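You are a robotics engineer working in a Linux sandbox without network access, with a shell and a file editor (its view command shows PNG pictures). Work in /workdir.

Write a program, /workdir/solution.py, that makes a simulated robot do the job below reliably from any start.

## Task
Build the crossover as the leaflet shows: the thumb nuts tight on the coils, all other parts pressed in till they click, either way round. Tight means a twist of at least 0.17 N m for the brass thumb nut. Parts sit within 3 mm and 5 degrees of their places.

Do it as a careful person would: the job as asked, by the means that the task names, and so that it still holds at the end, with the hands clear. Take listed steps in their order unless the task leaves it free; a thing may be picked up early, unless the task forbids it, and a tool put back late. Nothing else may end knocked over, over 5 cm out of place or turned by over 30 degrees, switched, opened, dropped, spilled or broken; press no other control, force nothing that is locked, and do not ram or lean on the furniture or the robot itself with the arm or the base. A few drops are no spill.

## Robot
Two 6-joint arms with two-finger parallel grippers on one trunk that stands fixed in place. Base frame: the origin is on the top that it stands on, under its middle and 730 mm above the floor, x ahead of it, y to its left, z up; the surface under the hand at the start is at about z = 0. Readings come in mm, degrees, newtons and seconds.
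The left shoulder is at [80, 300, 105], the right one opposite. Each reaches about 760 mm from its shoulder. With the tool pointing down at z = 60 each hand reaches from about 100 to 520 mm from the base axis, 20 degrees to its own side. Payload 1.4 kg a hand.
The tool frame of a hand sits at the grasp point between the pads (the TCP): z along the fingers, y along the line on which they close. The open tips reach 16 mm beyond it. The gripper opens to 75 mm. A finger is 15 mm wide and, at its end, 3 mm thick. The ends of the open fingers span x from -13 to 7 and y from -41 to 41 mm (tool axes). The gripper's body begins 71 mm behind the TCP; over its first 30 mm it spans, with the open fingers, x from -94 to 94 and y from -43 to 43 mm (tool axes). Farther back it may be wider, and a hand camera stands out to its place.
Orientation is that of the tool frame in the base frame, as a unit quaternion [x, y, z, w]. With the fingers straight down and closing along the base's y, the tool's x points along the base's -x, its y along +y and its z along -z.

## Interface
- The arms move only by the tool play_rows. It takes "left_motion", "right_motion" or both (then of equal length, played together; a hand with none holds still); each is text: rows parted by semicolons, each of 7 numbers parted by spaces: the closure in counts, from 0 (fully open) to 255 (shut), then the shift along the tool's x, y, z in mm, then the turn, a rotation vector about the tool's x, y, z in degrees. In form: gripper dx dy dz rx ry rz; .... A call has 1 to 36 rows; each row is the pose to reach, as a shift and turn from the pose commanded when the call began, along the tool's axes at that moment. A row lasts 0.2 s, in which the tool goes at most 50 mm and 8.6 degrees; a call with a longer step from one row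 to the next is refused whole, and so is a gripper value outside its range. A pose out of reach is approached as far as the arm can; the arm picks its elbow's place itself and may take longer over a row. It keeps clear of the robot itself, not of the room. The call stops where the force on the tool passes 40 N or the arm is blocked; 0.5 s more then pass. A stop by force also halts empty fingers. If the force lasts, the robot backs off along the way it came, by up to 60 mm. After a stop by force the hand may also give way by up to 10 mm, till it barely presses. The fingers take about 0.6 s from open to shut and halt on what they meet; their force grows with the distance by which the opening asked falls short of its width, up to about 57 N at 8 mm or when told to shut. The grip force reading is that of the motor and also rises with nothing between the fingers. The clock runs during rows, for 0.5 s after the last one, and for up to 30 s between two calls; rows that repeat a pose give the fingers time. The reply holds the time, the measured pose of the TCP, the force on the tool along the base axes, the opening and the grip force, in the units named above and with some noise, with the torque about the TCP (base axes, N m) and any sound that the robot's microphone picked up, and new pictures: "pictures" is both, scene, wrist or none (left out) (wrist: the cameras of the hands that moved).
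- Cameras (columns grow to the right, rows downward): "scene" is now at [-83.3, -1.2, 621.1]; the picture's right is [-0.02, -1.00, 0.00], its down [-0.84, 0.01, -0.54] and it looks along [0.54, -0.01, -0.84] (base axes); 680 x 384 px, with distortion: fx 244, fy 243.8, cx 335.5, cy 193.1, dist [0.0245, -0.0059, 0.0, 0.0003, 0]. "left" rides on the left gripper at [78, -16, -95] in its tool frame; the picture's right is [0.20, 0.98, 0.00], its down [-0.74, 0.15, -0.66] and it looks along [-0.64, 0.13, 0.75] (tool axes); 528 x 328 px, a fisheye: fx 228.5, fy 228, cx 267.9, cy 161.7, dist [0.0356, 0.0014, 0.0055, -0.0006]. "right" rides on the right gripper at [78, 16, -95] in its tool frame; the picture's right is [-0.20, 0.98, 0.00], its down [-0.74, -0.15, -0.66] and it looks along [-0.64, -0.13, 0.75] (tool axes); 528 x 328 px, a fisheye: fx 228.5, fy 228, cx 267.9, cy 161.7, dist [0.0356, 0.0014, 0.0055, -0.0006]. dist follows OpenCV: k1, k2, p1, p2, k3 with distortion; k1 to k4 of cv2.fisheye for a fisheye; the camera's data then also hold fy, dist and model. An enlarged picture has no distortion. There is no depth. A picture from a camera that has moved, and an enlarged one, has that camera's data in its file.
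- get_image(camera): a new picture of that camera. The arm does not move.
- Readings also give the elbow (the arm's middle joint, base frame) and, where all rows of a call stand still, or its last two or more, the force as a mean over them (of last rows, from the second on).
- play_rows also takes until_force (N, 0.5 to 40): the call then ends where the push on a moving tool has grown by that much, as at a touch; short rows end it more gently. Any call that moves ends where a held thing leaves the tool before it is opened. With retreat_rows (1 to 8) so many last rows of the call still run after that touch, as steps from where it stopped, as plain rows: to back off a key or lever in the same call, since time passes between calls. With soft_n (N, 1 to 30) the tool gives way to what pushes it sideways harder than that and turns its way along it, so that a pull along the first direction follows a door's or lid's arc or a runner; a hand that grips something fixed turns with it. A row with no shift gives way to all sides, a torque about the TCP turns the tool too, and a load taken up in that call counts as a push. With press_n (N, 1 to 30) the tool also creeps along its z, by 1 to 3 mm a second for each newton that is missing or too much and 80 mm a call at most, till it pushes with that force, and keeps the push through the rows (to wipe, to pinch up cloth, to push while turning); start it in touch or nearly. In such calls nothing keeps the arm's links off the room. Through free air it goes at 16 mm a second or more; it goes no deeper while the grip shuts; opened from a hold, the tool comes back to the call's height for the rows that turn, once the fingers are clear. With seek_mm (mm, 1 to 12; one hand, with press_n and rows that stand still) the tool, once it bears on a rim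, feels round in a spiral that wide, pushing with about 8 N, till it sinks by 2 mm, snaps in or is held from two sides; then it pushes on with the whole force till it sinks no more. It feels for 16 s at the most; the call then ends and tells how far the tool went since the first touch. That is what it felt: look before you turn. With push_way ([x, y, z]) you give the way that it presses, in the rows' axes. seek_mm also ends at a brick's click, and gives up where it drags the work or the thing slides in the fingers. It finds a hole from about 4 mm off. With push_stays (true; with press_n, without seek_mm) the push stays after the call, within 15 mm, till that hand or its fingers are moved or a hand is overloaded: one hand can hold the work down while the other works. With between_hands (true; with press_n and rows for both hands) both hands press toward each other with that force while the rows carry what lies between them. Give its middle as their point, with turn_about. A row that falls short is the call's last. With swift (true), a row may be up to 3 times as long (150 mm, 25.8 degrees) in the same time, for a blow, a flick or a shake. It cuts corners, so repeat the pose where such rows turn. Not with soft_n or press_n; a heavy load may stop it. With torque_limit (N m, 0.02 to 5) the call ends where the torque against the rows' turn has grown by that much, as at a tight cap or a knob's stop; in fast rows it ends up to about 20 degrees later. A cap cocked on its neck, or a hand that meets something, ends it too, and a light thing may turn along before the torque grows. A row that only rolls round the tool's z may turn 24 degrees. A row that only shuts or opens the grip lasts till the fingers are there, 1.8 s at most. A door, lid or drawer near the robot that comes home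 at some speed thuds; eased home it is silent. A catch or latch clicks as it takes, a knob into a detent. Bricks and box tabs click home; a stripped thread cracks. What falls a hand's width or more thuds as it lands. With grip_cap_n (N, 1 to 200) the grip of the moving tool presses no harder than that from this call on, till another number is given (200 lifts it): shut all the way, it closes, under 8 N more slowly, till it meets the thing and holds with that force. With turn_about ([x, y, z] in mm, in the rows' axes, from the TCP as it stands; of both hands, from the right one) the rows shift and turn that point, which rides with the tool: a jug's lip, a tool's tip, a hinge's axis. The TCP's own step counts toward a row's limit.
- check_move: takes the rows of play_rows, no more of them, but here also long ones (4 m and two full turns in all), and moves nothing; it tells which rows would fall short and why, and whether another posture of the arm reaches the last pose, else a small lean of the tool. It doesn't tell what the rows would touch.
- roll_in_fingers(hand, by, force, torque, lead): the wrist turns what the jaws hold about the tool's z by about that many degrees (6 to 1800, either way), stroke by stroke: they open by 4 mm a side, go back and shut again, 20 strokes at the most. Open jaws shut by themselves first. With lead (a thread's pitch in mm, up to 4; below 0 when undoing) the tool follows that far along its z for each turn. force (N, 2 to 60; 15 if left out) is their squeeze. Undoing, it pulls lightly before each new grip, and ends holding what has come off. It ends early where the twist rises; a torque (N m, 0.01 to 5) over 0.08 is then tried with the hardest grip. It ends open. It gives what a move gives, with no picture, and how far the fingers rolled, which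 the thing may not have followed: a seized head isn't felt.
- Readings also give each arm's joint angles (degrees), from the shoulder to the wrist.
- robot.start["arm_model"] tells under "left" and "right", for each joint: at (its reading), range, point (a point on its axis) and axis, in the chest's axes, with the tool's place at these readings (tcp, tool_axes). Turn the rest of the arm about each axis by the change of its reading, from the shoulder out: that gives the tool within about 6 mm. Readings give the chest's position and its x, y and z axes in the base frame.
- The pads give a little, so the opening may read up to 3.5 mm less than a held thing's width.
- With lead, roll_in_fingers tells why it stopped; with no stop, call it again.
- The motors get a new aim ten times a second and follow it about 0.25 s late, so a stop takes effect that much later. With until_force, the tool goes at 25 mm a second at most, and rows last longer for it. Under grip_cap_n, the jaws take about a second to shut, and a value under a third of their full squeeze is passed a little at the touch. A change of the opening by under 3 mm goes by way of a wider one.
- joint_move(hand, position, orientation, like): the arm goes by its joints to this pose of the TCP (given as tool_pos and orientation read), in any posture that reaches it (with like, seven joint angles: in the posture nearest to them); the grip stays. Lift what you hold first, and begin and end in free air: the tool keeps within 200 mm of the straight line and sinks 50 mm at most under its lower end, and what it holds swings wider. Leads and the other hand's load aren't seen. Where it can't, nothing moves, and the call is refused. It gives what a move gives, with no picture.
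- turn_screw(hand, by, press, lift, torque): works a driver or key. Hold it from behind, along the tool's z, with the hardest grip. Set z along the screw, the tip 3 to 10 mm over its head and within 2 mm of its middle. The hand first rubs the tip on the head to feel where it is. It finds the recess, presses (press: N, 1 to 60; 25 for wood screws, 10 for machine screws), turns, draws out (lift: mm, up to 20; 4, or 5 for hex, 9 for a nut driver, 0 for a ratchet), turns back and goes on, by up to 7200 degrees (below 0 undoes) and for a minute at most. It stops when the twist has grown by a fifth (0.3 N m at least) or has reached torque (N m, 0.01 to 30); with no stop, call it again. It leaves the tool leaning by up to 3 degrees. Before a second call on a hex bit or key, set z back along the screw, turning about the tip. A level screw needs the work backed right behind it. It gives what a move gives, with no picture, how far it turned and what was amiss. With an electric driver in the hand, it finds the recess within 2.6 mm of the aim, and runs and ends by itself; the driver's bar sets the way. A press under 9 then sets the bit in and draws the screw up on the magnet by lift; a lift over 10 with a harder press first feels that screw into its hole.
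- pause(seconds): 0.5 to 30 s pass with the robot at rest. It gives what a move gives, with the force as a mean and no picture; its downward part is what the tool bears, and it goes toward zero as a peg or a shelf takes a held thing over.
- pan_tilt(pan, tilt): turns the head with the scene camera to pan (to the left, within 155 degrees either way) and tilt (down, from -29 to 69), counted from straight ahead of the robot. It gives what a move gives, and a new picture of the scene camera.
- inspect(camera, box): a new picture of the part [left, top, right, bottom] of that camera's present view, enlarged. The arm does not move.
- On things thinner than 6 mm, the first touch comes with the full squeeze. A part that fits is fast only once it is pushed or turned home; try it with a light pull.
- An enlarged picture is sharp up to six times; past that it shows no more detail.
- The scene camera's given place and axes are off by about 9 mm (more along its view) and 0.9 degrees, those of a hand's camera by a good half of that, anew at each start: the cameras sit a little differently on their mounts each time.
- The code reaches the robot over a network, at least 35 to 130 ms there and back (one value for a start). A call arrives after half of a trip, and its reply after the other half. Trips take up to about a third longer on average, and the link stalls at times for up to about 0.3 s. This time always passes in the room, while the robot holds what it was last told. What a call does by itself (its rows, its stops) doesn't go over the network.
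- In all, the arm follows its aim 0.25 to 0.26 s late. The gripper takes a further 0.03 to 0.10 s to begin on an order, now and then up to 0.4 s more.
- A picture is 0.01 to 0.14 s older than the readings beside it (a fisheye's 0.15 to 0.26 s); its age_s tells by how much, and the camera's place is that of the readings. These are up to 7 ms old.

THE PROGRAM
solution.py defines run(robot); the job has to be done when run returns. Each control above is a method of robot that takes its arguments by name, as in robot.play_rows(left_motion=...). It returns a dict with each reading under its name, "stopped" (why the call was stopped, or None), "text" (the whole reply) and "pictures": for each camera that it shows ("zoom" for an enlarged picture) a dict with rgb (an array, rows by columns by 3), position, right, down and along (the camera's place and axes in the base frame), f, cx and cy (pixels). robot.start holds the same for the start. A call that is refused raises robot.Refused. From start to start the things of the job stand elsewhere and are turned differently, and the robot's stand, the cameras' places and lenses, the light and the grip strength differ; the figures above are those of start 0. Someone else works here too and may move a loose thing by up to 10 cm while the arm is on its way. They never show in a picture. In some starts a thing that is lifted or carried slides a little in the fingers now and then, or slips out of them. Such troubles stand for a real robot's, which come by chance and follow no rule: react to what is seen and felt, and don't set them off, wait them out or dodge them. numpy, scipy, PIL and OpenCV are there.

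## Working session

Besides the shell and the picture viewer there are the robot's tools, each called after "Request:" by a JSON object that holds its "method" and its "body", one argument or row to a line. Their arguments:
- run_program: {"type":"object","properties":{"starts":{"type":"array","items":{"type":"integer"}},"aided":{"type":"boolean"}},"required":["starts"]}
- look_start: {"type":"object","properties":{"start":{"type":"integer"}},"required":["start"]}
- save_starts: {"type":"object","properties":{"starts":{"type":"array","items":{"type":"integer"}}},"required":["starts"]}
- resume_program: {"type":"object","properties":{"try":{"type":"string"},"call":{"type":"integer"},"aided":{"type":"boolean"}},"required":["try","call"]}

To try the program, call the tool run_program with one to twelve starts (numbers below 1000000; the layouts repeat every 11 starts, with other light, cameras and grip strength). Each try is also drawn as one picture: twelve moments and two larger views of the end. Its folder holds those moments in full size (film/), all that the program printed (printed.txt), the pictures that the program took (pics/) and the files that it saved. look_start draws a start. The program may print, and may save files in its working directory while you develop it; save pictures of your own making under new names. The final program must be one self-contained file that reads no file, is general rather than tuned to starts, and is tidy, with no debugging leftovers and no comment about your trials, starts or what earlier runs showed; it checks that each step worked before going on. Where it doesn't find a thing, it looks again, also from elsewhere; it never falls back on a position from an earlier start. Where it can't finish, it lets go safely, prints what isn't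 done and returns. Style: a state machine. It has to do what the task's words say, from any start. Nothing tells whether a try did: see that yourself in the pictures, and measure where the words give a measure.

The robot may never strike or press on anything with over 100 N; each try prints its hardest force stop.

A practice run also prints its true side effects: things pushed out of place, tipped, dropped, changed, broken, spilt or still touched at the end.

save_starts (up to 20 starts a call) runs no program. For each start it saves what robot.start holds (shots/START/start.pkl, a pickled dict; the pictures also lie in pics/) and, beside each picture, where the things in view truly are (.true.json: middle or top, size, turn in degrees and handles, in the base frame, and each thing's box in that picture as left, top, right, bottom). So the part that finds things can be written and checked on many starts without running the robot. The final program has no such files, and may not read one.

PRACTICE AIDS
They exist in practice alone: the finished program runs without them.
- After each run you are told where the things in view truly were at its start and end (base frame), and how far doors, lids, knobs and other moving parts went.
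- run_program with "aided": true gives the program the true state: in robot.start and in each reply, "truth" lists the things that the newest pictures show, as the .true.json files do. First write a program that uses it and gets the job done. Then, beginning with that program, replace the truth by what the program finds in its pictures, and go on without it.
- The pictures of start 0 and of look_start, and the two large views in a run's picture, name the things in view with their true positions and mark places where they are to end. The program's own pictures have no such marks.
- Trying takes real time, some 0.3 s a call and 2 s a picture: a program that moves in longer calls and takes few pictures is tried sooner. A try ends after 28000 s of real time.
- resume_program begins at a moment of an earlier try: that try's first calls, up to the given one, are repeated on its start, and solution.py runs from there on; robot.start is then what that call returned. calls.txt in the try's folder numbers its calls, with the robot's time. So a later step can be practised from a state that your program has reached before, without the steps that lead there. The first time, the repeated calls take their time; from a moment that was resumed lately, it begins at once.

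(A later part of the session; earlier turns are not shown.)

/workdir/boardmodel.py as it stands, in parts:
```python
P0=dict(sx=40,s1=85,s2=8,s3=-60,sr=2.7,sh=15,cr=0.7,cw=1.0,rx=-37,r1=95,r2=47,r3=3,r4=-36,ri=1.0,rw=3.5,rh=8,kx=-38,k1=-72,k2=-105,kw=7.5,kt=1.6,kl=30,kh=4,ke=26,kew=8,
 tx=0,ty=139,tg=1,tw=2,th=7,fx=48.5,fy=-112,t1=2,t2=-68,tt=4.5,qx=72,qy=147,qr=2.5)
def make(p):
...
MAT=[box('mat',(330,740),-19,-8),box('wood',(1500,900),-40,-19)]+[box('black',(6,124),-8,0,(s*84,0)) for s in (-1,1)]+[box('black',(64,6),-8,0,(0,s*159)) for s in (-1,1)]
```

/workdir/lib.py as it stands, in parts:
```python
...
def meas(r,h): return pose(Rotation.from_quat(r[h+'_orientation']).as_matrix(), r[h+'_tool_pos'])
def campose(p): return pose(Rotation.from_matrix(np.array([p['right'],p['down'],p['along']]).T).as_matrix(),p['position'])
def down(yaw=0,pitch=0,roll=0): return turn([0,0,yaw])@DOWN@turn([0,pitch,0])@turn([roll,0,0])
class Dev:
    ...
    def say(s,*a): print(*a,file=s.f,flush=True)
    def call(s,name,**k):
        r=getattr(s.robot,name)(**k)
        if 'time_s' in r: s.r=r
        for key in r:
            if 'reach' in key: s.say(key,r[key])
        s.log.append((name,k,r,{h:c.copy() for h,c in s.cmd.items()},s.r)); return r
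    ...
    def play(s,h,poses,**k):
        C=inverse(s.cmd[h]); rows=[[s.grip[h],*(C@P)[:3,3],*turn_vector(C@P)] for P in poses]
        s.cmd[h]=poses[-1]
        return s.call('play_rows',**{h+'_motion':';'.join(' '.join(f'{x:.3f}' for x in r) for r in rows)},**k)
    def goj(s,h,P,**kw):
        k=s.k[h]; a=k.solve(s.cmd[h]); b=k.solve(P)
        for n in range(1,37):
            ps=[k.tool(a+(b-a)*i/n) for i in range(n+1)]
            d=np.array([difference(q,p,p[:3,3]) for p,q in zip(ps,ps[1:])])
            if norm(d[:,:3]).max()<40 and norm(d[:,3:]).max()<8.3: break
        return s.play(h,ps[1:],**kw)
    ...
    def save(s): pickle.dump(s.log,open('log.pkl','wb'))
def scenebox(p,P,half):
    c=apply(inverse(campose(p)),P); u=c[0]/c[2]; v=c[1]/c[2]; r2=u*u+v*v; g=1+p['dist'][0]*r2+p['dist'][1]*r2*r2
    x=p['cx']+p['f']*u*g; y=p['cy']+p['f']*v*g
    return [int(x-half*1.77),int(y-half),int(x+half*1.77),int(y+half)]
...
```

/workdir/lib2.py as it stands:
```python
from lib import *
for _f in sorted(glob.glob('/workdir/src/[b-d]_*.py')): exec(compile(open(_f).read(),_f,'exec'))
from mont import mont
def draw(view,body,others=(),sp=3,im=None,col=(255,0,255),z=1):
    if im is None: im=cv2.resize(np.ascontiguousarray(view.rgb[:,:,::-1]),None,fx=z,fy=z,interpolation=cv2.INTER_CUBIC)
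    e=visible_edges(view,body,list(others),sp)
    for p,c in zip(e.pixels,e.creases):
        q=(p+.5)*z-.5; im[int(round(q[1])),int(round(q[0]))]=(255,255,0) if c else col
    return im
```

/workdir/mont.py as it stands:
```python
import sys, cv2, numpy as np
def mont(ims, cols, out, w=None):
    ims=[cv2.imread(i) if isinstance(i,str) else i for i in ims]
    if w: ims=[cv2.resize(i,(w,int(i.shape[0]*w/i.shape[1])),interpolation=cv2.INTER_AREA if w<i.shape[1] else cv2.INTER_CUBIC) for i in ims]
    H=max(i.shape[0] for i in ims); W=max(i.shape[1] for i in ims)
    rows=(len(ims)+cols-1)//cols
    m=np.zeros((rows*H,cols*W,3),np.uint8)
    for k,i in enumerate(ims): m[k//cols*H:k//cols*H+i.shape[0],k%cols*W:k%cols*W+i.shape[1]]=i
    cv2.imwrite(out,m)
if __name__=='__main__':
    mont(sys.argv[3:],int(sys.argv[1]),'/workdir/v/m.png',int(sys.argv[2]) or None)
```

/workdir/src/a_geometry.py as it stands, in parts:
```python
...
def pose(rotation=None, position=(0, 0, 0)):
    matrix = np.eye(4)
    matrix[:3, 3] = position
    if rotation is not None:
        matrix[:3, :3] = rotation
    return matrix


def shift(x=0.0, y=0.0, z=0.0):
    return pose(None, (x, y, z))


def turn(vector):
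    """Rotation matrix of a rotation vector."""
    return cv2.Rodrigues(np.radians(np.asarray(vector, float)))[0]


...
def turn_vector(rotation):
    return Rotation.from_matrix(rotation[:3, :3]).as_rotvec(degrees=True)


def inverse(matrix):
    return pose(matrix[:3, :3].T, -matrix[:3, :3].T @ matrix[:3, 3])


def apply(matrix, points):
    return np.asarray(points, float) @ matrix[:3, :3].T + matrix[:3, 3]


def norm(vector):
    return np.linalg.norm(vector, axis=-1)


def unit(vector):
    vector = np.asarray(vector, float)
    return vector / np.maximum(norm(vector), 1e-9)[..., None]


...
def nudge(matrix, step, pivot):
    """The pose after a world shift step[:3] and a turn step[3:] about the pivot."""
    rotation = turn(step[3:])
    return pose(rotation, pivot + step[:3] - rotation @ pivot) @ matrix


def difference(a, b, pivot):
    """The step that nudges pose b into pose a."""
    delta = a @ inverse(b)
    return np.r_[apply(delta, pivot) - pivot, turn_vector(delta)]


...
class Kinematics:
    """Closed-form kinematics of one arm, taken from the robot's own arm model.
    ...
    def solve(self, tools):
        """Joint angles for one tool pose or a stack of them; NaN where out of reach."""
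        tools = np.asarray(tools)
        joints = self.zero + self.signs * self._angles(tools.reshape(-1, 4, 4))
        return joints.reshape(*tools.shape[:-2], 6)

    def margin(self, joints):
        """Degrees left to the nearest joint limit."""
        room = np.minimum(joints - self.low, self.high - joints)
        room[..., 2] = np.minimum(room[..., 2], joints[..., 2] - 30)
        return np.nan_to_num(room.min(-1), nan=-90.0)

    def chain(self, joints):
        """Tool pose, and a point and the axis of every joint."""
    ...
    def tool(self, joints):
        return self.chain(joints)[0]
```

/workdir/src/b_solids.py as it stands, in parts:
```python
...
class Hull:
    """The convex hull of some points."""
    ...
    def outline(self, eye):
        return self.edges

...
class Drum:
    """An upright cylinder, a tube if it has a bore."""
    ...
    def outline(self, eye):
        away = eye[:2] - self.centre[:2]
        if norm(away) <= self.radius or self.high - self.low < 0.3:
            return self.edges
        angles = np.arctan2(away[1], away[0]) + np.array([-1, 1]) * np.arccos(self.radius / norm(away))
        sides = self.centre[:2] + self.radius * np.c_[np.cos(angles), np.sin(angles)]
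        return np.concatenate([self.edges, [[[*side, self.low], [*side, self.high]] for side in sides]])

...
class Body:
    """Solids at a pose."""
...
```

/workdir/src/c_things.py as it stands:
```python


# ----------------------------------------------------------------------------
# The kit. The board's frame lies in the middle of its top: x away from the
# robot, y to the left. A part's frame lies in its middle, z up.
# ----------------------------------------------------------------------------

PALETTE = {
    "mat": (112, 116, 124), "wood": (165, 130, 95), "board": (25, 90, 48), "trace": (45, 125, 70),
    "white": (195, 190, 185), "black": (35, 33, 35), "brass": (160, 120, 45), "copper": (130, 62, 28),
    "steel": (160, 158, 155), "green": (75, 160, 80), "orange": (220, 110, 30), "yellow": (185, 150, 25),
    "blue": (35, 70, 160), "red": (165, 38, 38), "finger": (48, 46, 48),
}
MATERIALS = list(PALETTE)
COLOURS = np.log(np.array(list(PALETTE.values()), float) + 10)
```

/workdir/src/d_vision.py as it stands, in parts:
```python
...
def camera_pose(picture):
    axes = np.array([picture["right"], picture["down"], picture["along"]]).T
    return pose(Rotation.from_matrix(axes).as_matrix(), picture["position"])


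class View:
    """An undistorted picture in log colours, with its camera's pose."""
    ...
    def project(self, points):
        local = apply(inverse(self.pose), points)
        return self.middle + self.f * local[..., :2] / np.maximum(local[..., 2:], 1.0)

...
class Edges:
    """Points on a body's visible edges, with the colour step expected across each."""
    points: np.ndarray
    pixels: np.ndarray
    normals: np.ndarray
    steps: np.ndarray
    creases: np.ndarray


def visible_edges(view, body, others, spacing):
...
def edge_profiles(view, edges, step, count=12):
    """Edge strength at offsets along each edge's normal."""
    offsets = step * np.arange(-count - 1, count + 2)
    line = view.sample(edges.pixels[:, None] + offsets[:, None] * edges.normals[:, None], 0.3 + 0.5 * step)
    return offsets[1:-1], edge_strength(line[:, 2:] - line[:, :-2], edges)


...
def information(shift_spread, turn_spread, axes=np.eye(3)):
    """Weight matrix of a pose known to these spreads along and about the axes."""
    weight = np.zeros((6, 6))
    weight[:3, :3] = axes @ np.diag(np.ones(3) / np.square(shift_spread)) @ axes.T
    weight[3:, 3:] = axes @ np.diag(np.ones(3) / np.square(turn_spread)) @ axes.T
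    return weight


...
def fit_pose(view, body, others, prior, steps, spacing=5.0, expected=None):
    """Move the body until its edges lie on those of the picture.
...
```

View /workdir/v/m.png

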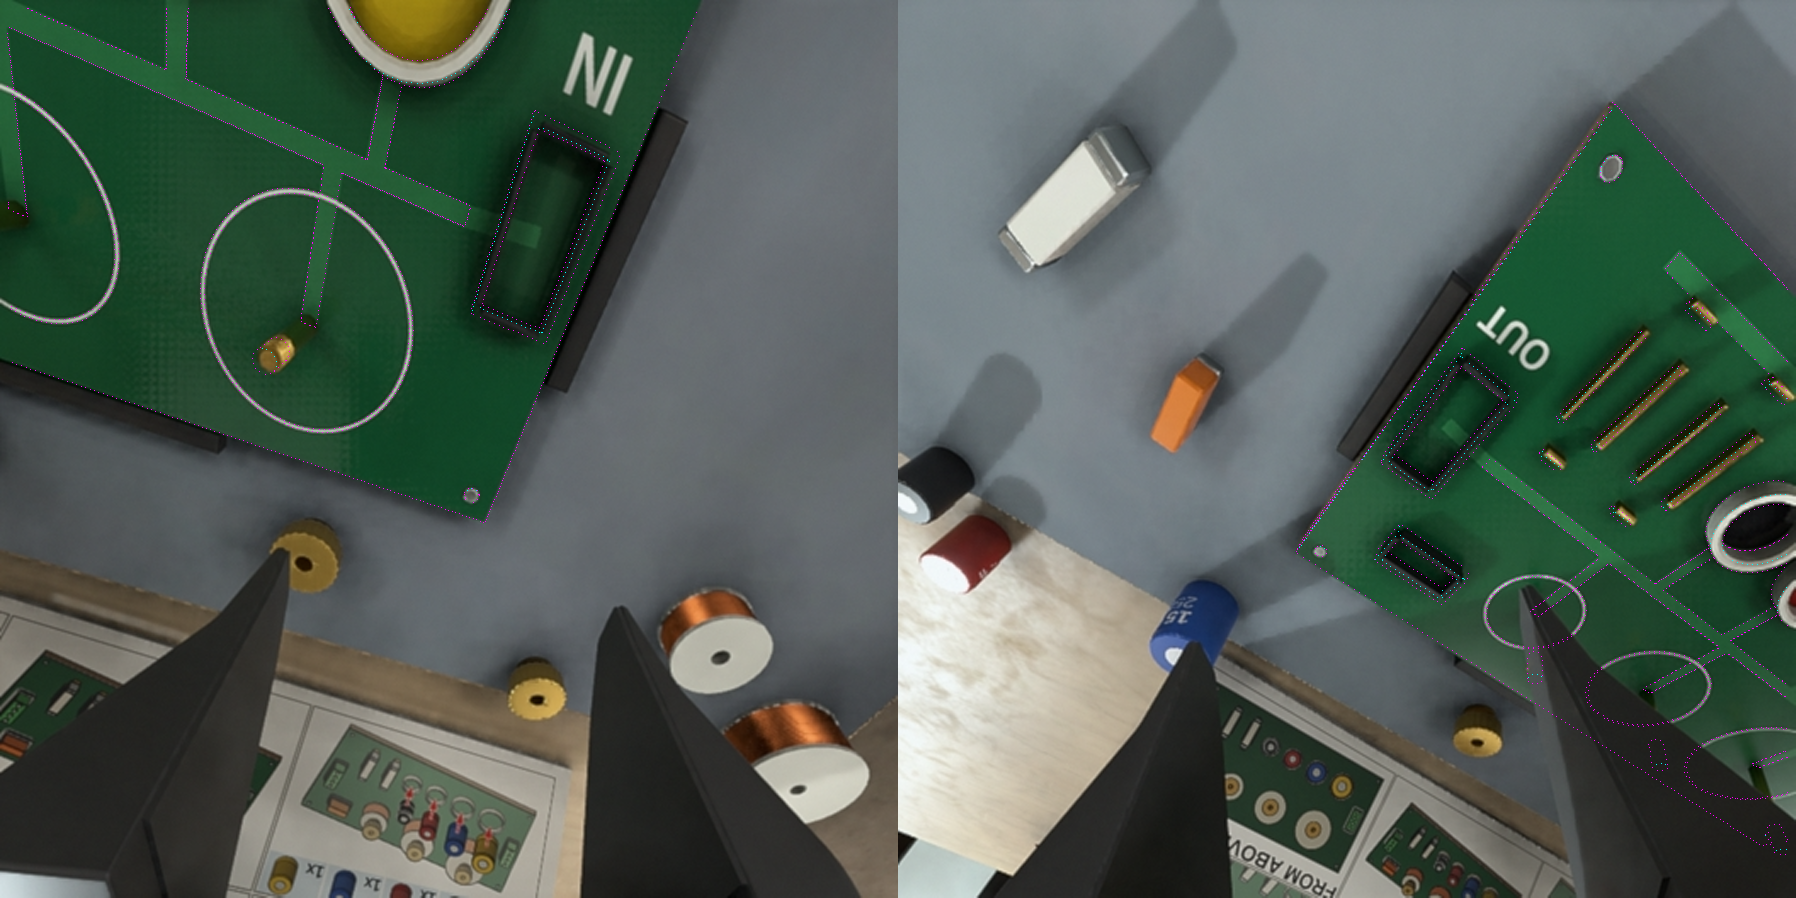

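```bash
cd /workdir; cat > shape.py <<'EOF'
from lib2 import *
def refine_shape(make,P,items,free=None,rounds=4,prior=None,step=1.0,sp=4,verbose=True):
    """items: list of dict(view,pose,others[,prior,expected,make]); joint GN with per-item pose marginalised"""
    P=dict(P); keys=free or list(P)
    for rd in range(rounds):
        H=np.eye(len(keys))*0.3; g=np.zeros(len(keys)); sup=[]; cache={}
        for it in items:
            arg=it.get('arg')
            if arg not in cache:
                mk=(lambda p: make(p,arg)) if arg is not None else make
                cache[arg]=(mk(P),[mk({**P,k:P[k]+1e-3}) for k in keys])
            S,Sd=cache[arg]
            v=it['view']; pr=it.get('prior',information(30,5))
            f=fit_pose(v,Body(S,it['pose']),it['others'],pr,(2*step,step) if rd==0 else (step,),sp,it.get('expected')); it['pose']=f.pose; sup.append(f.support); it['support']=f.support
            e=visible_edges(v,Body(S,f.pose),it['others'],sp)
            if len(e.points)<12: continue
            eye=apply(inverse(f.pose),v.eye); seg=np.concatenate([s.outline(eye) for s in S])
            a=seg[:,0]; d=seg[:,1]-a; idx=[]; fr=[]
            for ch in np.array_split(e.points,max(1,len(e.points)//200)):
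                t=np.clip(((ch[:,None]-a)*d).sum(-1)/np.maximum((d*d).sum(-1),1e-9),0,1); i=norm(a+t[...,None]*d-ch[:,None]).argmin(1); idx.append(i); fr.append(t[np.arange(len(i)),i])
            idx=np.concatenate(idx); fr=np.concatenate(fr)[:,None]
            off,st=edge_profiles(v,e,step)
            peak=(st[:,1:-1]>=st[:,:-2])&(st[:,1:-1]>st[:,2:]); cu=np.minimum(st[:,:-2]-2*st[:,1:-1]+st[:,2:],-1e-6)
            pl=off[1:-1]+step*np.clip((st[:,:-2]-st[:,2:])/(2*cu),-.5,.5); sh=peak*np.minimum(st[:,1:-1],.6)**2*np.exp(-.5*(pl/(step*(2.5 if rd<rounds-2 else 1.5)))**2); sh/=sh.sum(1,keepdims=True)+.006
            w=sh.sum(1); res=(sh*pl).sum(1)
            pts=apply(f.pose,e.points); J=[]
            for j in range(6):
                s6=np.zeros(6); s6[j]=1e-3; J.append(((v.project(apply(nudge(f.pose,s6,f.pose[:3,3]),e.points))-e.pixels)*e.normals).sum(1)*1e3)
            for s2 in Sd:
                sg=np.concatenate([s.outline(eye) for s in s2])
                if sg.shape!=seg.shape: J.append(np.zeros(len(w))); continue
                dp=(sg-seg)[idx]; dp=dp[:,0]*(1-fr)+dp[:,1]*fr
                J.append(np.clip(((v.project(apply(f.pose,e.points+dp))-e.pixels)*e.normals).sum(1)*1e3,-100,100))
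            J=np.array(J).T; sc=min(1,60/len(w))/(0.6*step)**2; A=sc*(J.T*w)@J; b=sc*J.T@res; A[:6,:6]+=pr
            b[:6]+=pr@difference(it['expected'],f.pose,f.pose[:3,3]) if it.get('expected') is not None else 0
            K=A[6:,:6]@np.linalg.inv(A[:6,:6]); H+=A[6:,6:]-K@A[:6,6:]; g+=b[6:]-K@b[:6]
        dx=np.linalg.solve(H,g)
        for k,x in zip(keys,dx): P[k]=float(P[k]+np.clip(1.3*x,-1,1))
        if verbose: print(rd,np.mean(sup).round(3),np.abs(dx).max().round(2),flush=True)
    print({k:round(P[k],2) for k in keys})
    return P
EOF
cat > t.py <<'EOF'
from shape import *
exec(open('boardmodel.py').read())
B=shift(357,65,19); V=pickle.load(open('v/views.pkl','rb'))
items=[dict(view=View(o[2],o[3]),pose=B,others=[Body(MAT,B)]) for o in V[::2]]
P={k:v+0.003 for k,v in P0.items()}
P=refine_shape(make,P,items,rounds=7,step=.8,sp=5)
pickle.dump(P,open('v/boardP.pkl','wb'))
EOF
time python3 t.py
```

```text
0 0.714 1.96
1 0.739 1.59
2 0.745 1.19
3 0.745 0.72
4 0.746 0.15
5 0.746 0.19
6 0.747 0.09
{'sx': 39.73, 's1': 85.0, 's2': 8.01, 's3': -59.93, 'sr': 3.27, 'sh': 10.51, 'cr': 0.65, 'cw': 1.87, 'rx': -36.99, 'r1': 94.85, 'r2': 46.93, 'r3': 2.98, 'r4': -35.92, 'ri': 0.29, 'rw': 4.01, 'rh': 7.77, 'kx': -39.9, 'k1': -71.7, 'k2': -104.69, 'kw': 7.68, 'kt': 2.45, 'kl': 29.71, 'kh': 5.81, 'ke': 25.6, 'kew': 8.02, 'tx': 0.01, 'ty': 138.91, 'tg': 0.46, 'tw': 1.95, 'th': 6.26, 'fx': 47.97, 'fy': -111.67, 't1': 1.69, 't2': -68.17, 'tt': 4.83, 'qx': 71.99, 'qy': 146.9, 'qr': 2.71}
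real	7m6.754s
user	6m29.925s
sys	0m50.717s
```

```bash
cd /workdir; cat >> src/c_things.py <<'EOF'

BOARD_SIZE, MAT_SIZE = (160, 310), (330, 740)
MAT_TOP, TABLE_TOP = -12.0, -23.0
STUDS = {"large coil": (40, 85), "medium coil": (40, 8), "small coil": (40, -60)}
COILS = {"large coil": (29, 30), "medium coil": (24, 26), "small coil": (19, 22)}
RINGS = {"yellow": (-37, 95), "blue": (-37, 47), "red": (-37, 3), "black": (-37, -36)}
CANS = {"yellow": (17, 45), "blue": (14.5, 40), "red": (12, 35), "black": (10.5, 30)}
CLIPS = [(-40, -72), (-40, -105)]
TERMINALS = [(0, 139), (0, -139)]
FUSE_HOLDER = (48, -112)
STUD_END, RING_HEIGHT, WALL_HEIGHT = 11.0, 8.0, 6.0


def board_solids():
    solids = [box("board", BOARD_SIZE, -1.6, 0), box("wood", BOARD_SIZE, MAT_TOP, -1.6)]
    solids += [box("trace", (4.8, 240), 0, 0.03, (x, 0)) for x in (1.7, -68.2)]
    solids += [Drum("steel", 2.7, 0, 0.8, (72 * a, 147 * b)) for a in (-1, 1) for b in (-1, 1)]
    for name, (x, y) in STUDS.items():
        radius, height = COILS[name]
        solids += [Drum("brass", 3.1, height, height + STUD_END, (x, y)),
                   Drum("board", 3.0, 0, height, (x, y)),
                   Drum("white", radius + 1.5, 0, 0.06, (x - 0.25, y), radius - 0.2),
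                   box("trace", (36, 4.8), 0, 0.03, (21, y))]
    for colour, (x, y) in RINGS.items():
        radius = CANS[colour][0] + 0.35
        solids += [Drum("white", radius + 4, 0, RING_HEIGHT, (x, y), radius),
                   Drum(colour, radius, 0, 0.1, (x, y)), box("trace", (70, 4.8), 0, 0.03, (-33, y))]
    for (x, y), side in itertools.product(CLIPS, (-1, 1)):
        solids += [box("brass", (30, 2.4), 0, WALL_HEIGHT, (x, y + 7.65 * side)),
                   box("brass", (2.4, 8), 0, WALL_HEIGHT, (x + 25.6 * side, y))]
    sockets = [(*at, 36.9, 16.9) for at in TERMINALS] + [(*FUSE_HOLDER, 10.9, 28.9)]
    for (x, y, length, width), side in itertools.product(sockets, (-1, 1)):
        solids += [box("black", (length + 4, 2), 0, WALL_HEIGHT, (x, y + side * (width / 2 + 1))),
                   box("black", (2, width), 0, WALL_HEIGHT, (x + side * (length / 2 + 1), y))]
    return solids


def ground_solids():
    length, width = np.array(MAT_SIZE) / 2

    def outline(inset, heights):
        corner = [(20 * np.cos(a) - 20 - inset, 20 * np.sin(a) - 20 - inset) for a in np.radians([0, 45, 90])]
        return [(a * (length + x), b * (width + y), z)
                for x, y in corner for a in (-1, 1) for b in (-1, 1) for z in heights]

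    solids = [Hull("mat", outline(1.5, (MAT_TOP - 1, MAT_TOP))), Hull("wood", outline(0, (TABLE_TOP, MAT_TOP - 0.5))),
              box("wood", (1500, 2000), TABLE_TOP - 20, TABLE_TOP)]
    for side in (-1, 1):
        solids += [box("black", (6, 124), MAT_TOP, MAT_TOP + 8, (84 * side, 0)),
                   box("black", (64, 6), MAT_TOP, MAT_TOP + 8, (0, 159 * side))]
    return solids


BOARD, GROUND = board_solids(), ground_solids()
EOF
cat > t.py <<'EOF'
from lib2 import *
B=shift(357,65,23); V=pickle.load(open('v/views.pkl','rb')); out=[]
for run,h,pic,C,last,_ in V:
    v=View(pic,shift(0,0,4)@C); f=fit_pose(v,Body(BOARD,B),[Body(GROUND,B)],information(30,5),(1.5,.8),5); v.pose=B@inverse(f.pose)@v.pose
    out.append((run,h,pic,v.pose,last,f.support,f.weight))
pickle.dump(out,open('v/views2.pkl','wb'))
EOF
time python3 t.py; cat > t2.py <<'EOF'
from lib2 import *
from scipy.optimize import least_squares
V=pickle.load(open('v/views2.pkl','rb')); B=shift(357,65,23)
for run in ('005_start3','005_start9'):
  s=pickle.load(open(f'/workdir/runs/{run}/log.pkl','rb'))[0][2]
  for h in HANDS:
    k=Kinematics(s['arm_model'][h],pose(np.array(s['chest axes']).T,s['chest position']))
    A=[o for o in V if o[0]==run and o[1]==h]; Q=np.array([k.solve(meas(o[4],h)) for o in A]); dirn=np.sign(np.diff(Q,axis=0,prepend=Q[:1]))
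    mount=inverse(meas(A[0][4],h))@camera_pose(A[0][2])
    ch=[k.chain(q) for q in Q]
    G=np.array([[np.cross((M@shift(-30,0,-90))[:3,3]-p[j],-Z)@ax[j]/300 for j in range(6)] for M,p,ax in ch])
    def res(x,use,show=False):
        x=x*use; R=[]
        for o,(M,p,ax),g,dn in zip(A,ch,G,dirn):
            dq=x[:6]+x[12:18]*g+x[18:24]*dn+x[30:36]*np.tanh(g*30); C=camera_pose(o[2]); 
            step=np.r_[np.radians(np.cross(ax,M[:3,3]-p)).T@dq,ax.T@dq]
            C=nudge(nudge(C@nudge(np.eye(4),x[6:12],np.zeros(3)),step,M[:3,3]),x[24:30],k.base)
            R.append(difference(o[3],C,M[:3,3]))
        R=np.array(R)
        if show: print('   rms',R.std(0),'max',np.abs(R).max(0))
        return np.r_[(R/[.7,.7,.7,.2,.2,.2]).ravel(),x/np.r_[[2]*6,[5]*3,[.5]*3,[2]*6,[.5]*6,[2]*3,[.5]*3,[.5]*6]]
    print(run,h,mount[:3,3])
    for name,idx in (('off+mount',range(12)),('+flex',range(18)),('+dir',range(24)),('+base',range(30)),('+gravlash',range(36))):
        use=np.zeros(36); use[list(idx)]=1
        x=least_squares(res,np.zeros(36),args=(use,),loss='soft_l1',max_nfev=12).x*use; print(' ',name,end=''); res(x,use,1)
    print(x.reshape(6,6))
EOF
python3 t2.py
```

```text
005_start3 left [ 78.08 -16.03 -94.75]
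  off+mount   rms [1.18 1.57 1.63 0.3  0.25 0.45] max [3.16 3.85 4.17 0.59 0.49 0.94]
  +flex   rms [1.09 1.48 0.85 0.28 0.23 0.44] max [2.76 3.77 2.17 0.58 0.61 0.94]
  +dir   rms [0.86 1.33 0.81 0.31 0.23 0.14] max [1.84 3.12 1.96 0.72 0.67 0.3 ]
  +base   rms [0.75 0.62 0.39 0.18 0.14 0.15] max [1.95 1.6  0.93 0.4  0.35 0.32]
  +gravlash   rms [0.69 0.57 0.41 0.18 0.15 0.15] max [1.87 1.41 1.04 0.39 0.42 0.32]
[[-0.63  0.08 -0.56 -0.31 -2.35  0.44]
 [-1.39  1.88  2.05 -0.2   0.23  0.22]
 [ 0.    0.49 -0.6   0.69  1.53 -0.02]
 [-0.18 -0.09 -0.07 -0.1  -0.13 -0.42]
 [-5.88  2.82 -2.18  0.09 -0.85  0.09]
 [ 0.    0.01 -0.03  0.22  0.13 -0.04]]
005_start3 right [ 76.98  16.08 -94.61]
  off+mount   rms [1.71 2.86 1.09 0.44 0.37 1.1 ] max [3.35 8.49 2.38 0.92 1.21 1.91]
  +flex   rms [1.72 2.74 0.89 0.32 0.28 1.1 ] max [3.29 8.54 1.62 0.68 1.08 1.9 ]
  +dir   rms [1.05 2.37 0.74 0.3  0.25 0.58] max [2.27 7.44 1.66 0.6  1.06 1.12]
  +base   rms [1.02 2.22 0.52 0.31 0.25 0.58] max [2.41 7.11 1.06 0.66 1.   1.12]
  +gravlash   rms [1.03 2.22 0.48 0.31 0.25 0.57] max [2.42 7.18 0.92 0.74 0.96 1.13]
[[-0.06 -1.3  -0.06 -0.45  0.33  0.9 ]
 [-0.27 -5.33 -0.7   0.06 -0.56 -0.28]
 [-0.    0.6   0.12  1.35  1.42  0.11]
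 [-0.24 -0.08 -0.1  -0.05 -0.09 -0.89]
 [-2.58  0.81 -0.61 -0.64 -0.23 -0.03]
 [ 0.   -0.07 -0.    0.22  0.28  0.2 ]]
005_start9 left [ 77.69 -16.13 -95.31]
  off+mount   rms [1.21 1.48 1.09 0.37 0.29 0.6 ] max [3.03 3.28 2.44 0.93 0.73 1.  ]
  +flex   rms [1.26 1.37 0.87 0.29 0.24 0.59] max [2.93 3.38 2.26 0.68 0.6  0.97]
  +dir   rms [0.84 1.05 0.83 0.28 0.25 0.34] max [2.58 3.06 2.05 0.62 0.67 0.57]
  +base   rms [0.71 1.01 0.51 0.23 0.21 0.34] max [2.05 3.61 1.25 0.66 0.48 0.56]
  +gravlash   rms [0.72 1.02 0.5  0.23 0.21 0.33] max [2.09 3.63 1.26 0.63 0.45 0.6 ]
[[-0.73 -0.24  0.46  0.43 -2.01 -2.25]
 [-0.95 -0.2  -0.62  0.52 -0.35 -0.08]
 [ 0.    0.58 -0.76  1.84  1.58  0.19]
 [-0.17 -0.11 -0.15  0.02 -0.13 -0.46]
 [-0.54 -1.08 -1.31  0.36 -1.    0.09]
 [-0.   -0.01  0.03  0.24  0.16  0.45]]
005_start9 right [ 79.61  15.96 -94.18]
  off+mount   rms [0.93 4.15 0.91 0.36 0.21 0.45] max [ 2.32 19.26  1.91  0.76  0.5   0.77]
  +flex   rms [0.83 4.17 0.91 0.34 0.18 0.45] max [ 1.84 19.28  1.8   0.81  0.41  0.77]
  +dir   rms [0.66 4.01 0.79 0.36 0.19 0.23] max [ 1.73 18.88  1.5   0.66  0.46  0.49]
  +base   rms [0.73 3.98 0.7  0.34 0.16 0.22] max [ 1.88 18.77  1.61  0.76  0.32  0.47]
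  +gravlash   rms [0.71 3.95 0.67 0.33 0.16 0.2 ] max [ 1.81 18.69  1.49  0.77  0.31  0.45]
[[-0.13  1.26  0.74 -0.33  0.37 -0.21]
 [ 4.27  8.6   5.2   0.43 -0.3   0.34]
 [-0.    0.09  0.03  0.2   1.74 -0.15]
 [-0.13 -0.11 -0.18 -0.05 -0.02 -0.38]
 [ 1.16 -1.42  0.03  0.49 -1.11 -0.  ]
 [ 0.   -0.11  0.06  0.09 -0.08 -0.52]]
real	0m18.640s
user	0m17.867s
sys	0m0.714s
```

```bash
cd /workdir; cat > solution.py <<'EOF'
import sys; sys.path.insert(0,'/workdir')
from lib import *
def run(robot):
    d=Dev(robot)
    for h in HANDS: d.cmd[h]=d.pose(h)
    for h in HANDS:
        for g in (0,110,200,255):
            d.grip[h]=g; d.play(h,[d.cmd[h]]*4); d.st(h,g)
            d.call('inspect',camera=h,box=[170,90,370,290])
        d.grip[h]=0
    h='left'; k=d.k[h]
    d.goj('right',d.k['right'].tool(np.array([0,-60,120,50,90,0.])))
    d.goj(h,k.tool(np.array([0,-30,100,50,90,0.])))
    r=d.call('pan_tilt',pan=0,tilt=40); p=r['pictures']['scene']; C=campose(p)
    for roll in (0,90,-90):
        c=np.array([280,-20,330.]); w=unit(c-C[:3,3]); z=np.array([0,-1.,0]); z=unit(z-w*(z@w)); x=w; R=np.array([x,np.cross(z,x),z]).T@turn([0,0,roll])
        P=pose(R,c)@shift(0,0,70); q=k.solve(P); d.say(q,k.margin(q))
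        if not k.margin(q)>2: continue
        d.goj(h,P); d.st(h)
        d.call('inspect',camera='scene',box=scenebox(p,(P@shift(0,0,-80))[:3,3],75))
        d.call('inspect',camera='scene',box=scenebox(p,(P@shift(-10,0,-35))[:3,3],40))
    d.save()
EOF
```

```text
(no output)
```

Request:
{"method": "run_program", "body": {
  "starts": [3]
}}

```text
start 3: the program ran to its end; ended at 26 s after 25 calls; force stops 0; side effects: none; picture: runs/009_start3/film.png
truly, at the start (base frame, mm): large copper coil middle [503.0, 400.0, 26.0], turned 0.0 degrees; medium copper coil middle [208.0, 365.0, 24.0], turned -57.0 degrees; small copper coil middle [454.0, 326.0, 22.0], turned -177.0 degrees; brass thumb nut middle [472.0, 41.0, 21.0], turned -143.0 degrees; brass thumb nut middle [503.0, 270.0, 21.0], turned 113.0 degrees; brass thumb nut middle [471.0, 163.0, 21.0], turned -111.0 degrees; ceramic resistor middle [373.0, -201.0, 20.0], turned -118.0 degrees; ceramic resistor middle [254.0, -299.0, 20.0], turned 12.0 degrees; green terminal block middle [208.0, -11.0, 21.0], turned -85.0 degrees; green terminal block middle [220.0, -128.0, 21.0], turned -171.0 degrees; orange blade fuse middle [406.0, -151.0, 22.0], turned -3.0 degrees; yellow can capacitor middle [234.0, 51.0, 34.0], turned 1.0 degrees; blue can capacitor middle [501.0, -108.0, 31.0], turned -15.0 degrees; red can capacitor middle [553.0, -221.0, 18.0], turned 149.0 degrees; black can capacitor middle [510.0, -235.0, 26.0], turned 86.0 degrees; circuit board middle [357.0, 65.0, 38.0], turned -90.0 degrees
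truly, at the end (base frame, mm): large copper coil middle [503.0, 400.0, 26.0], turned 0.0 degrees; medium copper coil middle [208.0, 365.0, 24.0], turned -57.0 degrees; small copper coil middle [454.0, 326.0, 22.0], turned -177.0 degrees; brass thumb nut middle [472.0, 41.0, 21.0], turned -143.0 degrees; brass thumb nut middle [503.0, 270.0, 21.0], turned 113.0 degrees; brass thumb nut middle [471.0, 163.0, 21.0], turned -111.0 degrees; ceramic resistor middle [373.0, -201.0, 20.0], turned -118.0 degrees; ceramic resistor middle [254.0, -299.0, 20.0], turned 12.0 degrees; green terminal block middle [208.0, -11.0, 21.0], turned -85.0 degrees; green terminal block middle [220.0, -128.0, 21.0], turned -171.0 degrees; orange blade fuse middle [406.0, -151.0, 22.0], turned -3.0 degrees; yellow can capacitor middle [234.0, 51.0, 34.0], turned 1.0 degrees; blue can capacitor middle [501.0, -108.0, 31.0], turned -15.0 degrees; red can capacitor middle [553.0, -221.0, 18.0], turned 149.0 degrees; black can capacitor middle [510.0, -235.0, 26.0], turned 86.0 degrees; circuit board middle [357.0, 65.0, 38.0], turned -90.0 degrees
truly, parts that move: cable reeler crank turns from 0 (shut) to 360 (open) degrees: 0 at the start, 0 to 0 on the way, 0 at the end
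```

```bash
cd /workdir; cat runs/009*/log.txt; cat > t.py <<'EOF'
from lib2 import *
L=pickle.load(open(glob.glob('runs/009*/log.pkl')[0],'rb')); ims=[]
for n,a,r,c,last in L:
    if n=='inspect' and a['camera']=='scene':
        pic=r['pictures']['zoom']; v=View(pic,camera_pose(pic)); M=meas(last,'left'); im=np.ascontiguousarray(np.clip((v.rgb[:,:,::-1]/255.)**.6*255,0,255).astype(np.uint8))
        e=apply(inverse(M),v.eye); ax=0 if abs(e[1])>abs(e[0]) else 1
        for z in range(-200,21,20):
            for u in range(-100,101,20):
                P=np.array([0,0,z]); P[ax]=u; q=v.project(apply(M,P)).astype(int); cv2.circle(im,tuple(q),2 if u and z else 3,(0,255,255) if u>=0 else (255,0,255),-1)
        print(e); ims.append(im)
mont(ims,2,'v/m.png',800)
EOF
python3 t.py
```

```text
0 1.4 [396.3, 296.6, 110.5] [-0.34  1.6   0.  ] F [0.1, -0.5, 0.8] w 75.0 0.0 None
110 3.0 [396.3, 296.5, 110.5] [-0.34  1.6   0.  ] F [0.1, 0.6, 1.1] w 42.7 0.0 None
200 4.6 [396.3, 296.4, 110.5] [-0.34  1.6   0.  ] F [-0.2, 0.4, -0.3] w 16.0 0.2 None
255 6.2 [396.3, 296.4, 110.5] [-0.34  1.6   0.  ] F [0.3, 0.4, -1.0] w 0.0 42.7 None
0 7.6 [397.3, -296.5, 118.7] [0.34 2.06 0.  ] F [0.0, 0.3, 0.0] w 75.3 0.1 None
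110 9.4 [397.3, -296.4, 118.7] [0.34 2.06 0.  ] F [0.3, 0.2, -0.1] w 42.8 0.1 None
200 11.0 [397.3, -296.3, 118.7] [0.34 2.06 0.  ] F [0.0, 1.2, 0.6] w 16.2 0.1 None
255 12.8 [397.3, -296.3, 118.7] [0.34 2.06 0.  ] F [-0.2, 0.1, 0.7] w 0.0 42.6 None
[ 49.35 -11.68 117.63 -18.2   47.56 -45.92] 45.5599965301872
 22.5 [277.9, -89.5, 332.7] [ -42.08 -104.02 -101.99] F [-0.4, -1.1, 2.9] w 75.0 0.1 None
[  49.21   -8.58  129.47  -33.14   47.42 -135.91] -17.91339025475301
[ 41.53  -1.79 108.47 -19.27  39.75  44.56] 37.75239903969961
 25.5 [277.0, -89.7, 330.4] [-86.53 -36.58 -38.15] F [-0.7, 0.9, -0.5] w 75.0 0.0 None
[-468.45   -0.6   -71.71]
[-468.45   -0.6   -71.71]
[  -3.08 -469.59  -70.23]
[  -3.08 -469.59  -70.23]
```

View /workdir/v/m.png

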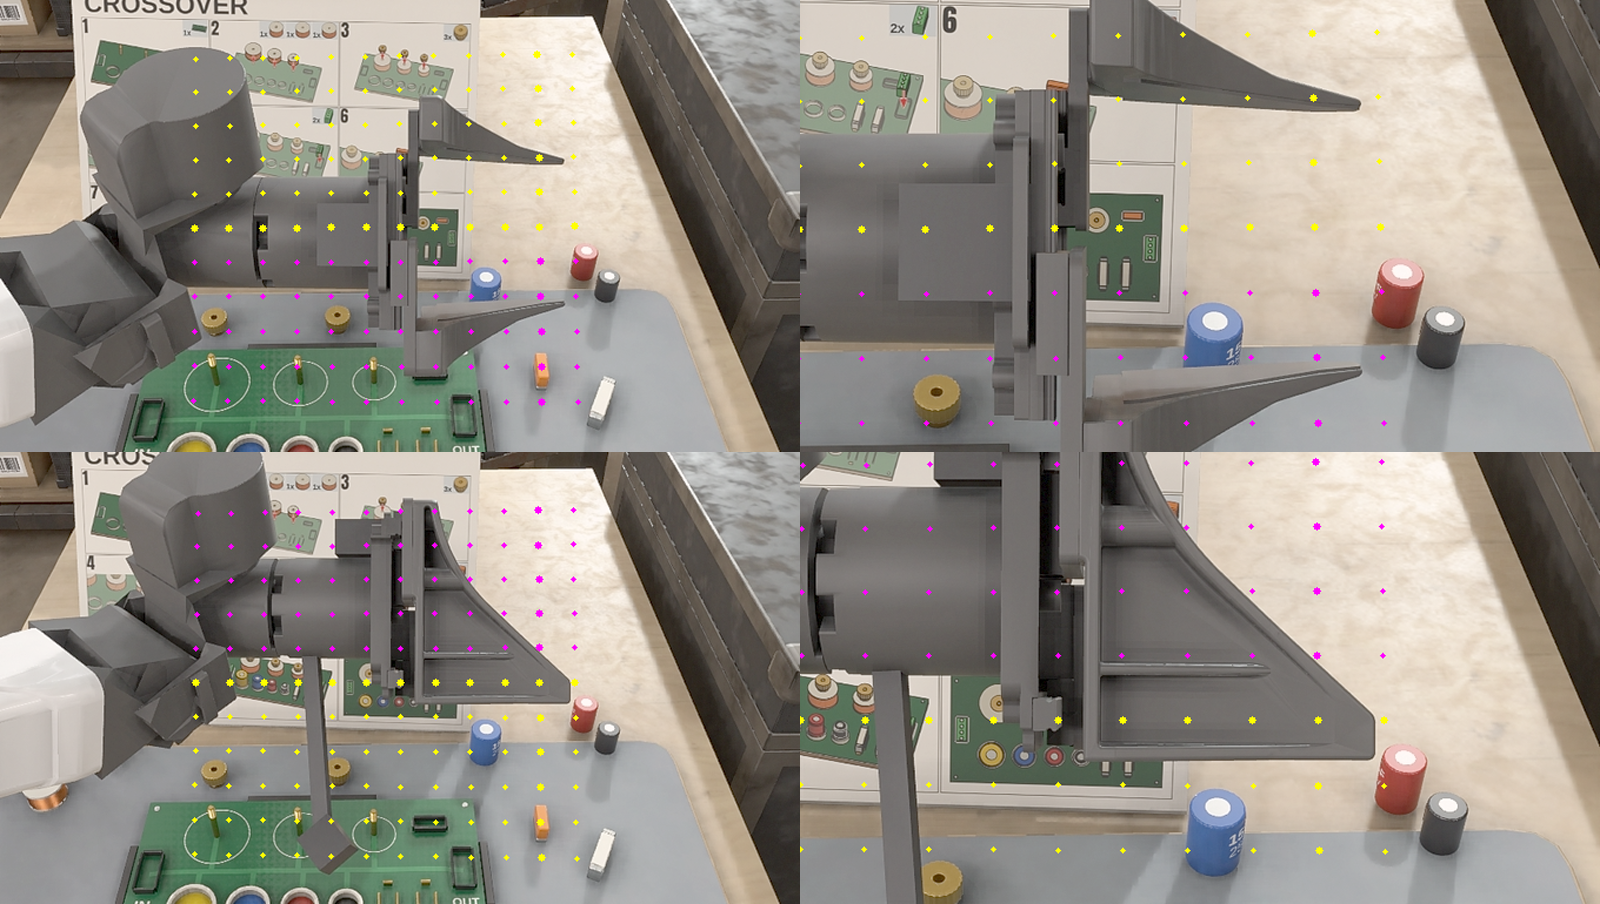

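```bash
cd /workdir; cat > fingermodel.py <<'EOF'
F0=dict(t0=2.0,t1=3.0,t2=6.5,t3=13,t4=33,b0=-4,b1=-8,b2=-22,b3=-42,b4=-75,f0=5.5,gap=0.0)
def fingers(p,w):
    zs=[16,14,0,-20,-57]; S=[]
    for s in (-1,1):
        sec=[[(x,s*(w/2+p['gap']+y),z) for x in ((p['f0'] if i==0 else 7),p[f'b{i}']) for y in (0,p[f't{i}'])] for i,z in enumerate(zs)]
        S+=[Hull('finger',a+b) for a,b in zip(sec,sec[1:])]
    return S
SKY=[box('mat',(3000,3000),300,310),box('mat',(10,3000),-1000,310,(-400,0))]
EOF
cat > t.py <<'EOF'
from lib2 import *
exec(open('fingermodel.py').read())
L=pickle.load(open(glob.glob('runs/009*/log.pkl')[0],'rb')); ims=[]
for n,a,r,c,last in L:
    if n=='inspect' and a['camera']!='scene':
        h=a['camera']; pic=r['pictures']['zoom']; v=View(pic,inverse(meas(last,h))@camera_pose(pic)); S=fingers(F0,last[h+'_gripper_width'])
        v.rgb=np.clip((v.rgb/255.)**.6*255,0,255).astype(np.uint8)
        ims.append(draw(v,Body(S,np.eye(4)),[Body(SKY,np.eye(4))],z=1.5,sp=2)); print(v.eye,turn_vector(v.pose))
mont([ims[i] for i in (0,1,4,6)],2,'v/m.png')
EOF
python3 t.py
```

```text
[ 77.98 -16.48 -94.76] [-34.45 -27.8   74.75]
[ 77.98 -16.38 -94.76] [-34.45 -27.8   74.76]
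[ 77.98 -16.38 -94.76] [-34.44 -27.8   74.77]
[ 77.98 -16.38 -94.76] [-34.44 -27.81  74.77]
[ 77.35  15.48 -94.49] [-29.52 -36.19  96.86]
[ 77.35  15.48 -94.49] [-29.52 -36.18  96.85]
[ 77.35  15.38 -94.49] [-29.52 -36.18  96.84]
[ 77.35  15.38 -94.49] [-29.52 -36.18  96.83]
```

View /workdir/v/m.png

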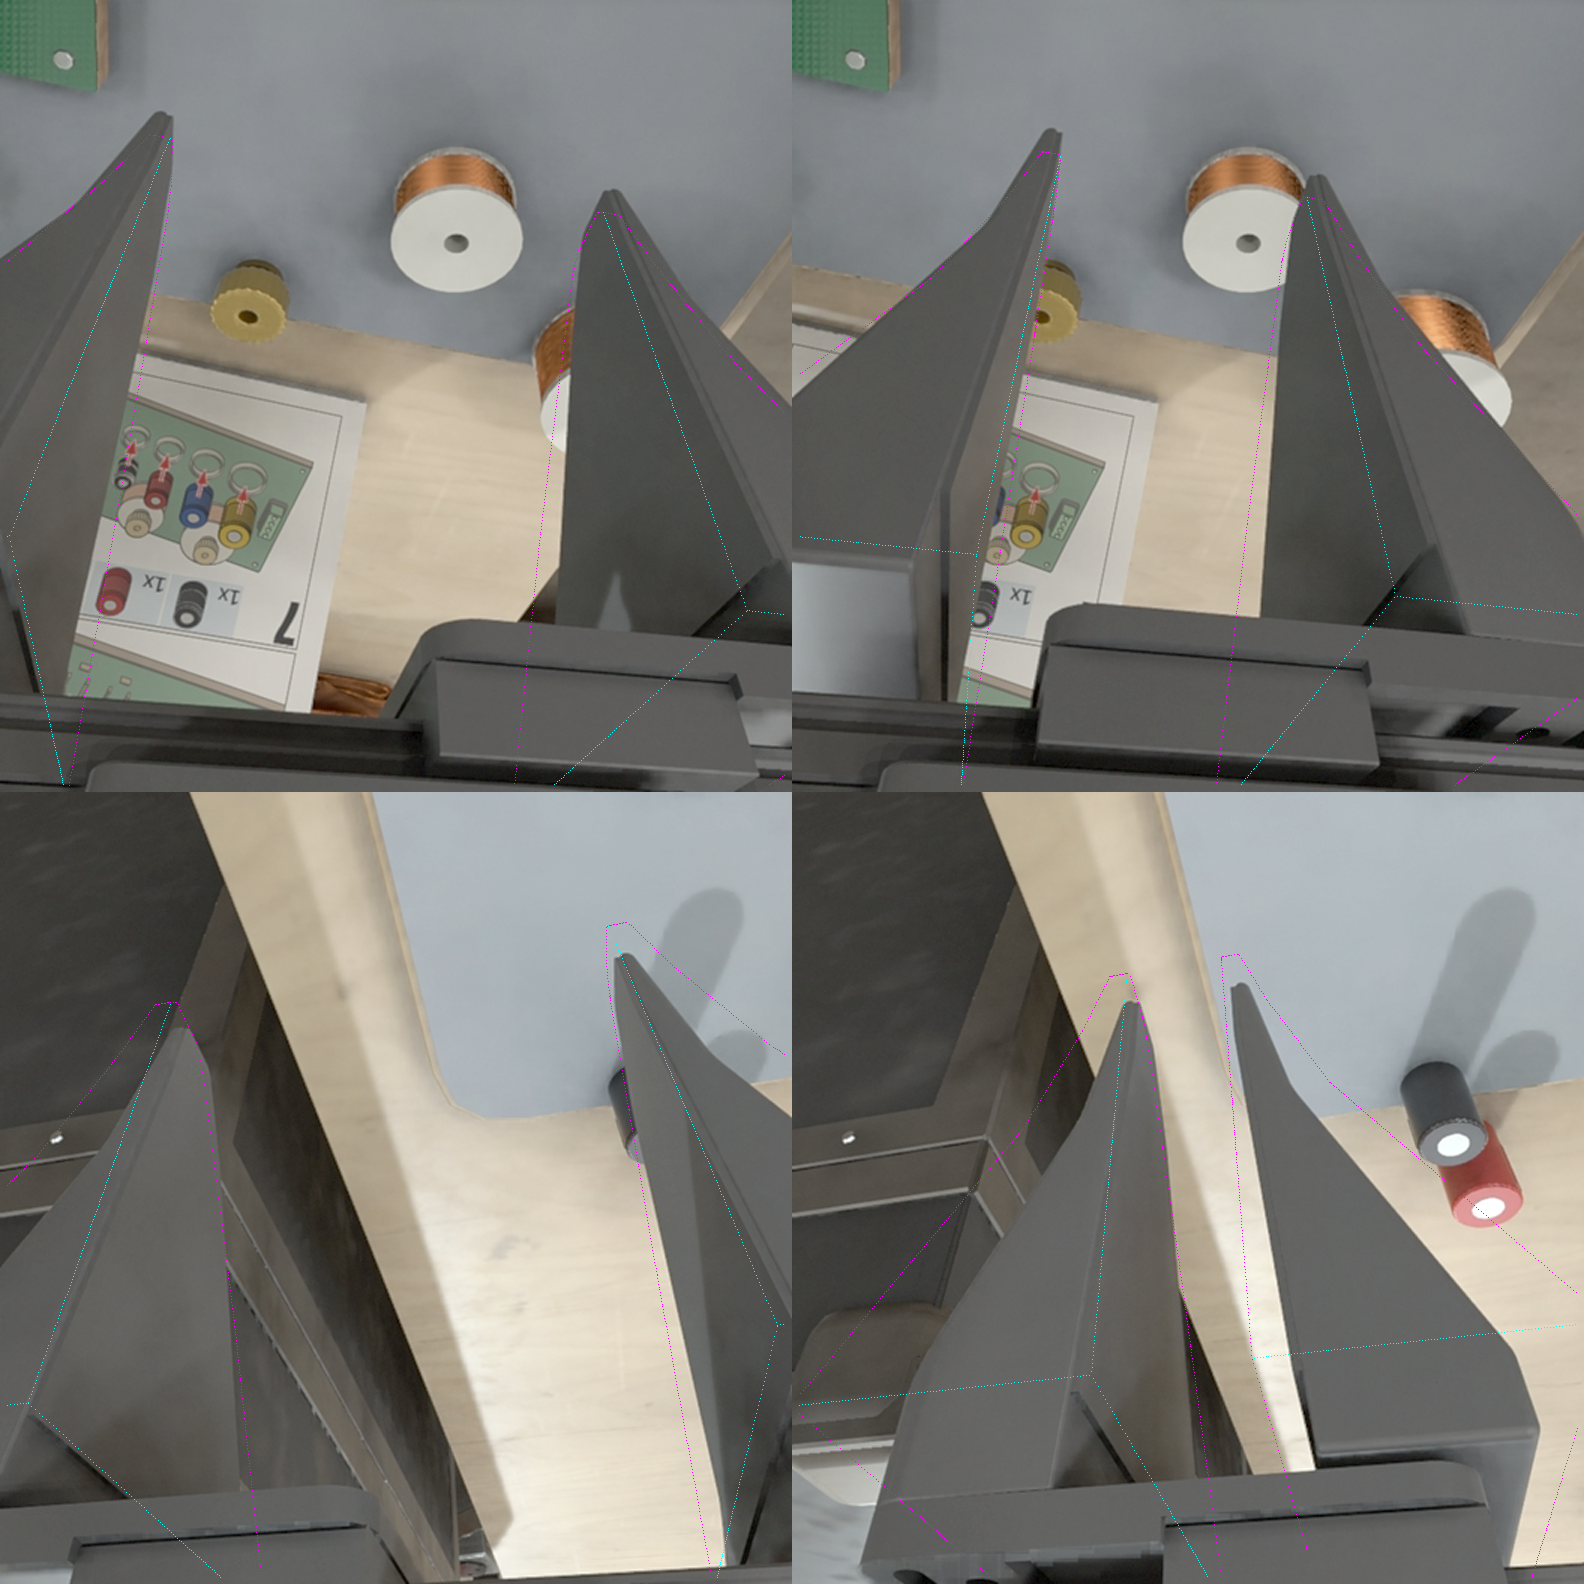

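```bash
cd /workdir; cat > solution.py <<'EOF'
import sys; sys.path.insert(0,'/workdir')
from lib import *
def run(robot):
    d=Dev(robot)
    for h in HANDS: d.cmd[h]=d.pose(h)
    for h,sg in (('left',1),('right',-1)):
        d.goj(h,pose(down(-105*sg),[210,170*sg,100]))
        for g in (0,110,200):
            d.grip[h]=g; d.play(h,[d.cmd[h]]*4); d.st(h,g)
            d.call('inspect',camera=h,box=[190,90,350,220])
        d.grip[h]=0
        d.goj(h,pose(down(0),[300,300*sg,130]))
    d.save()
EOF
```

```text
(no output)
```

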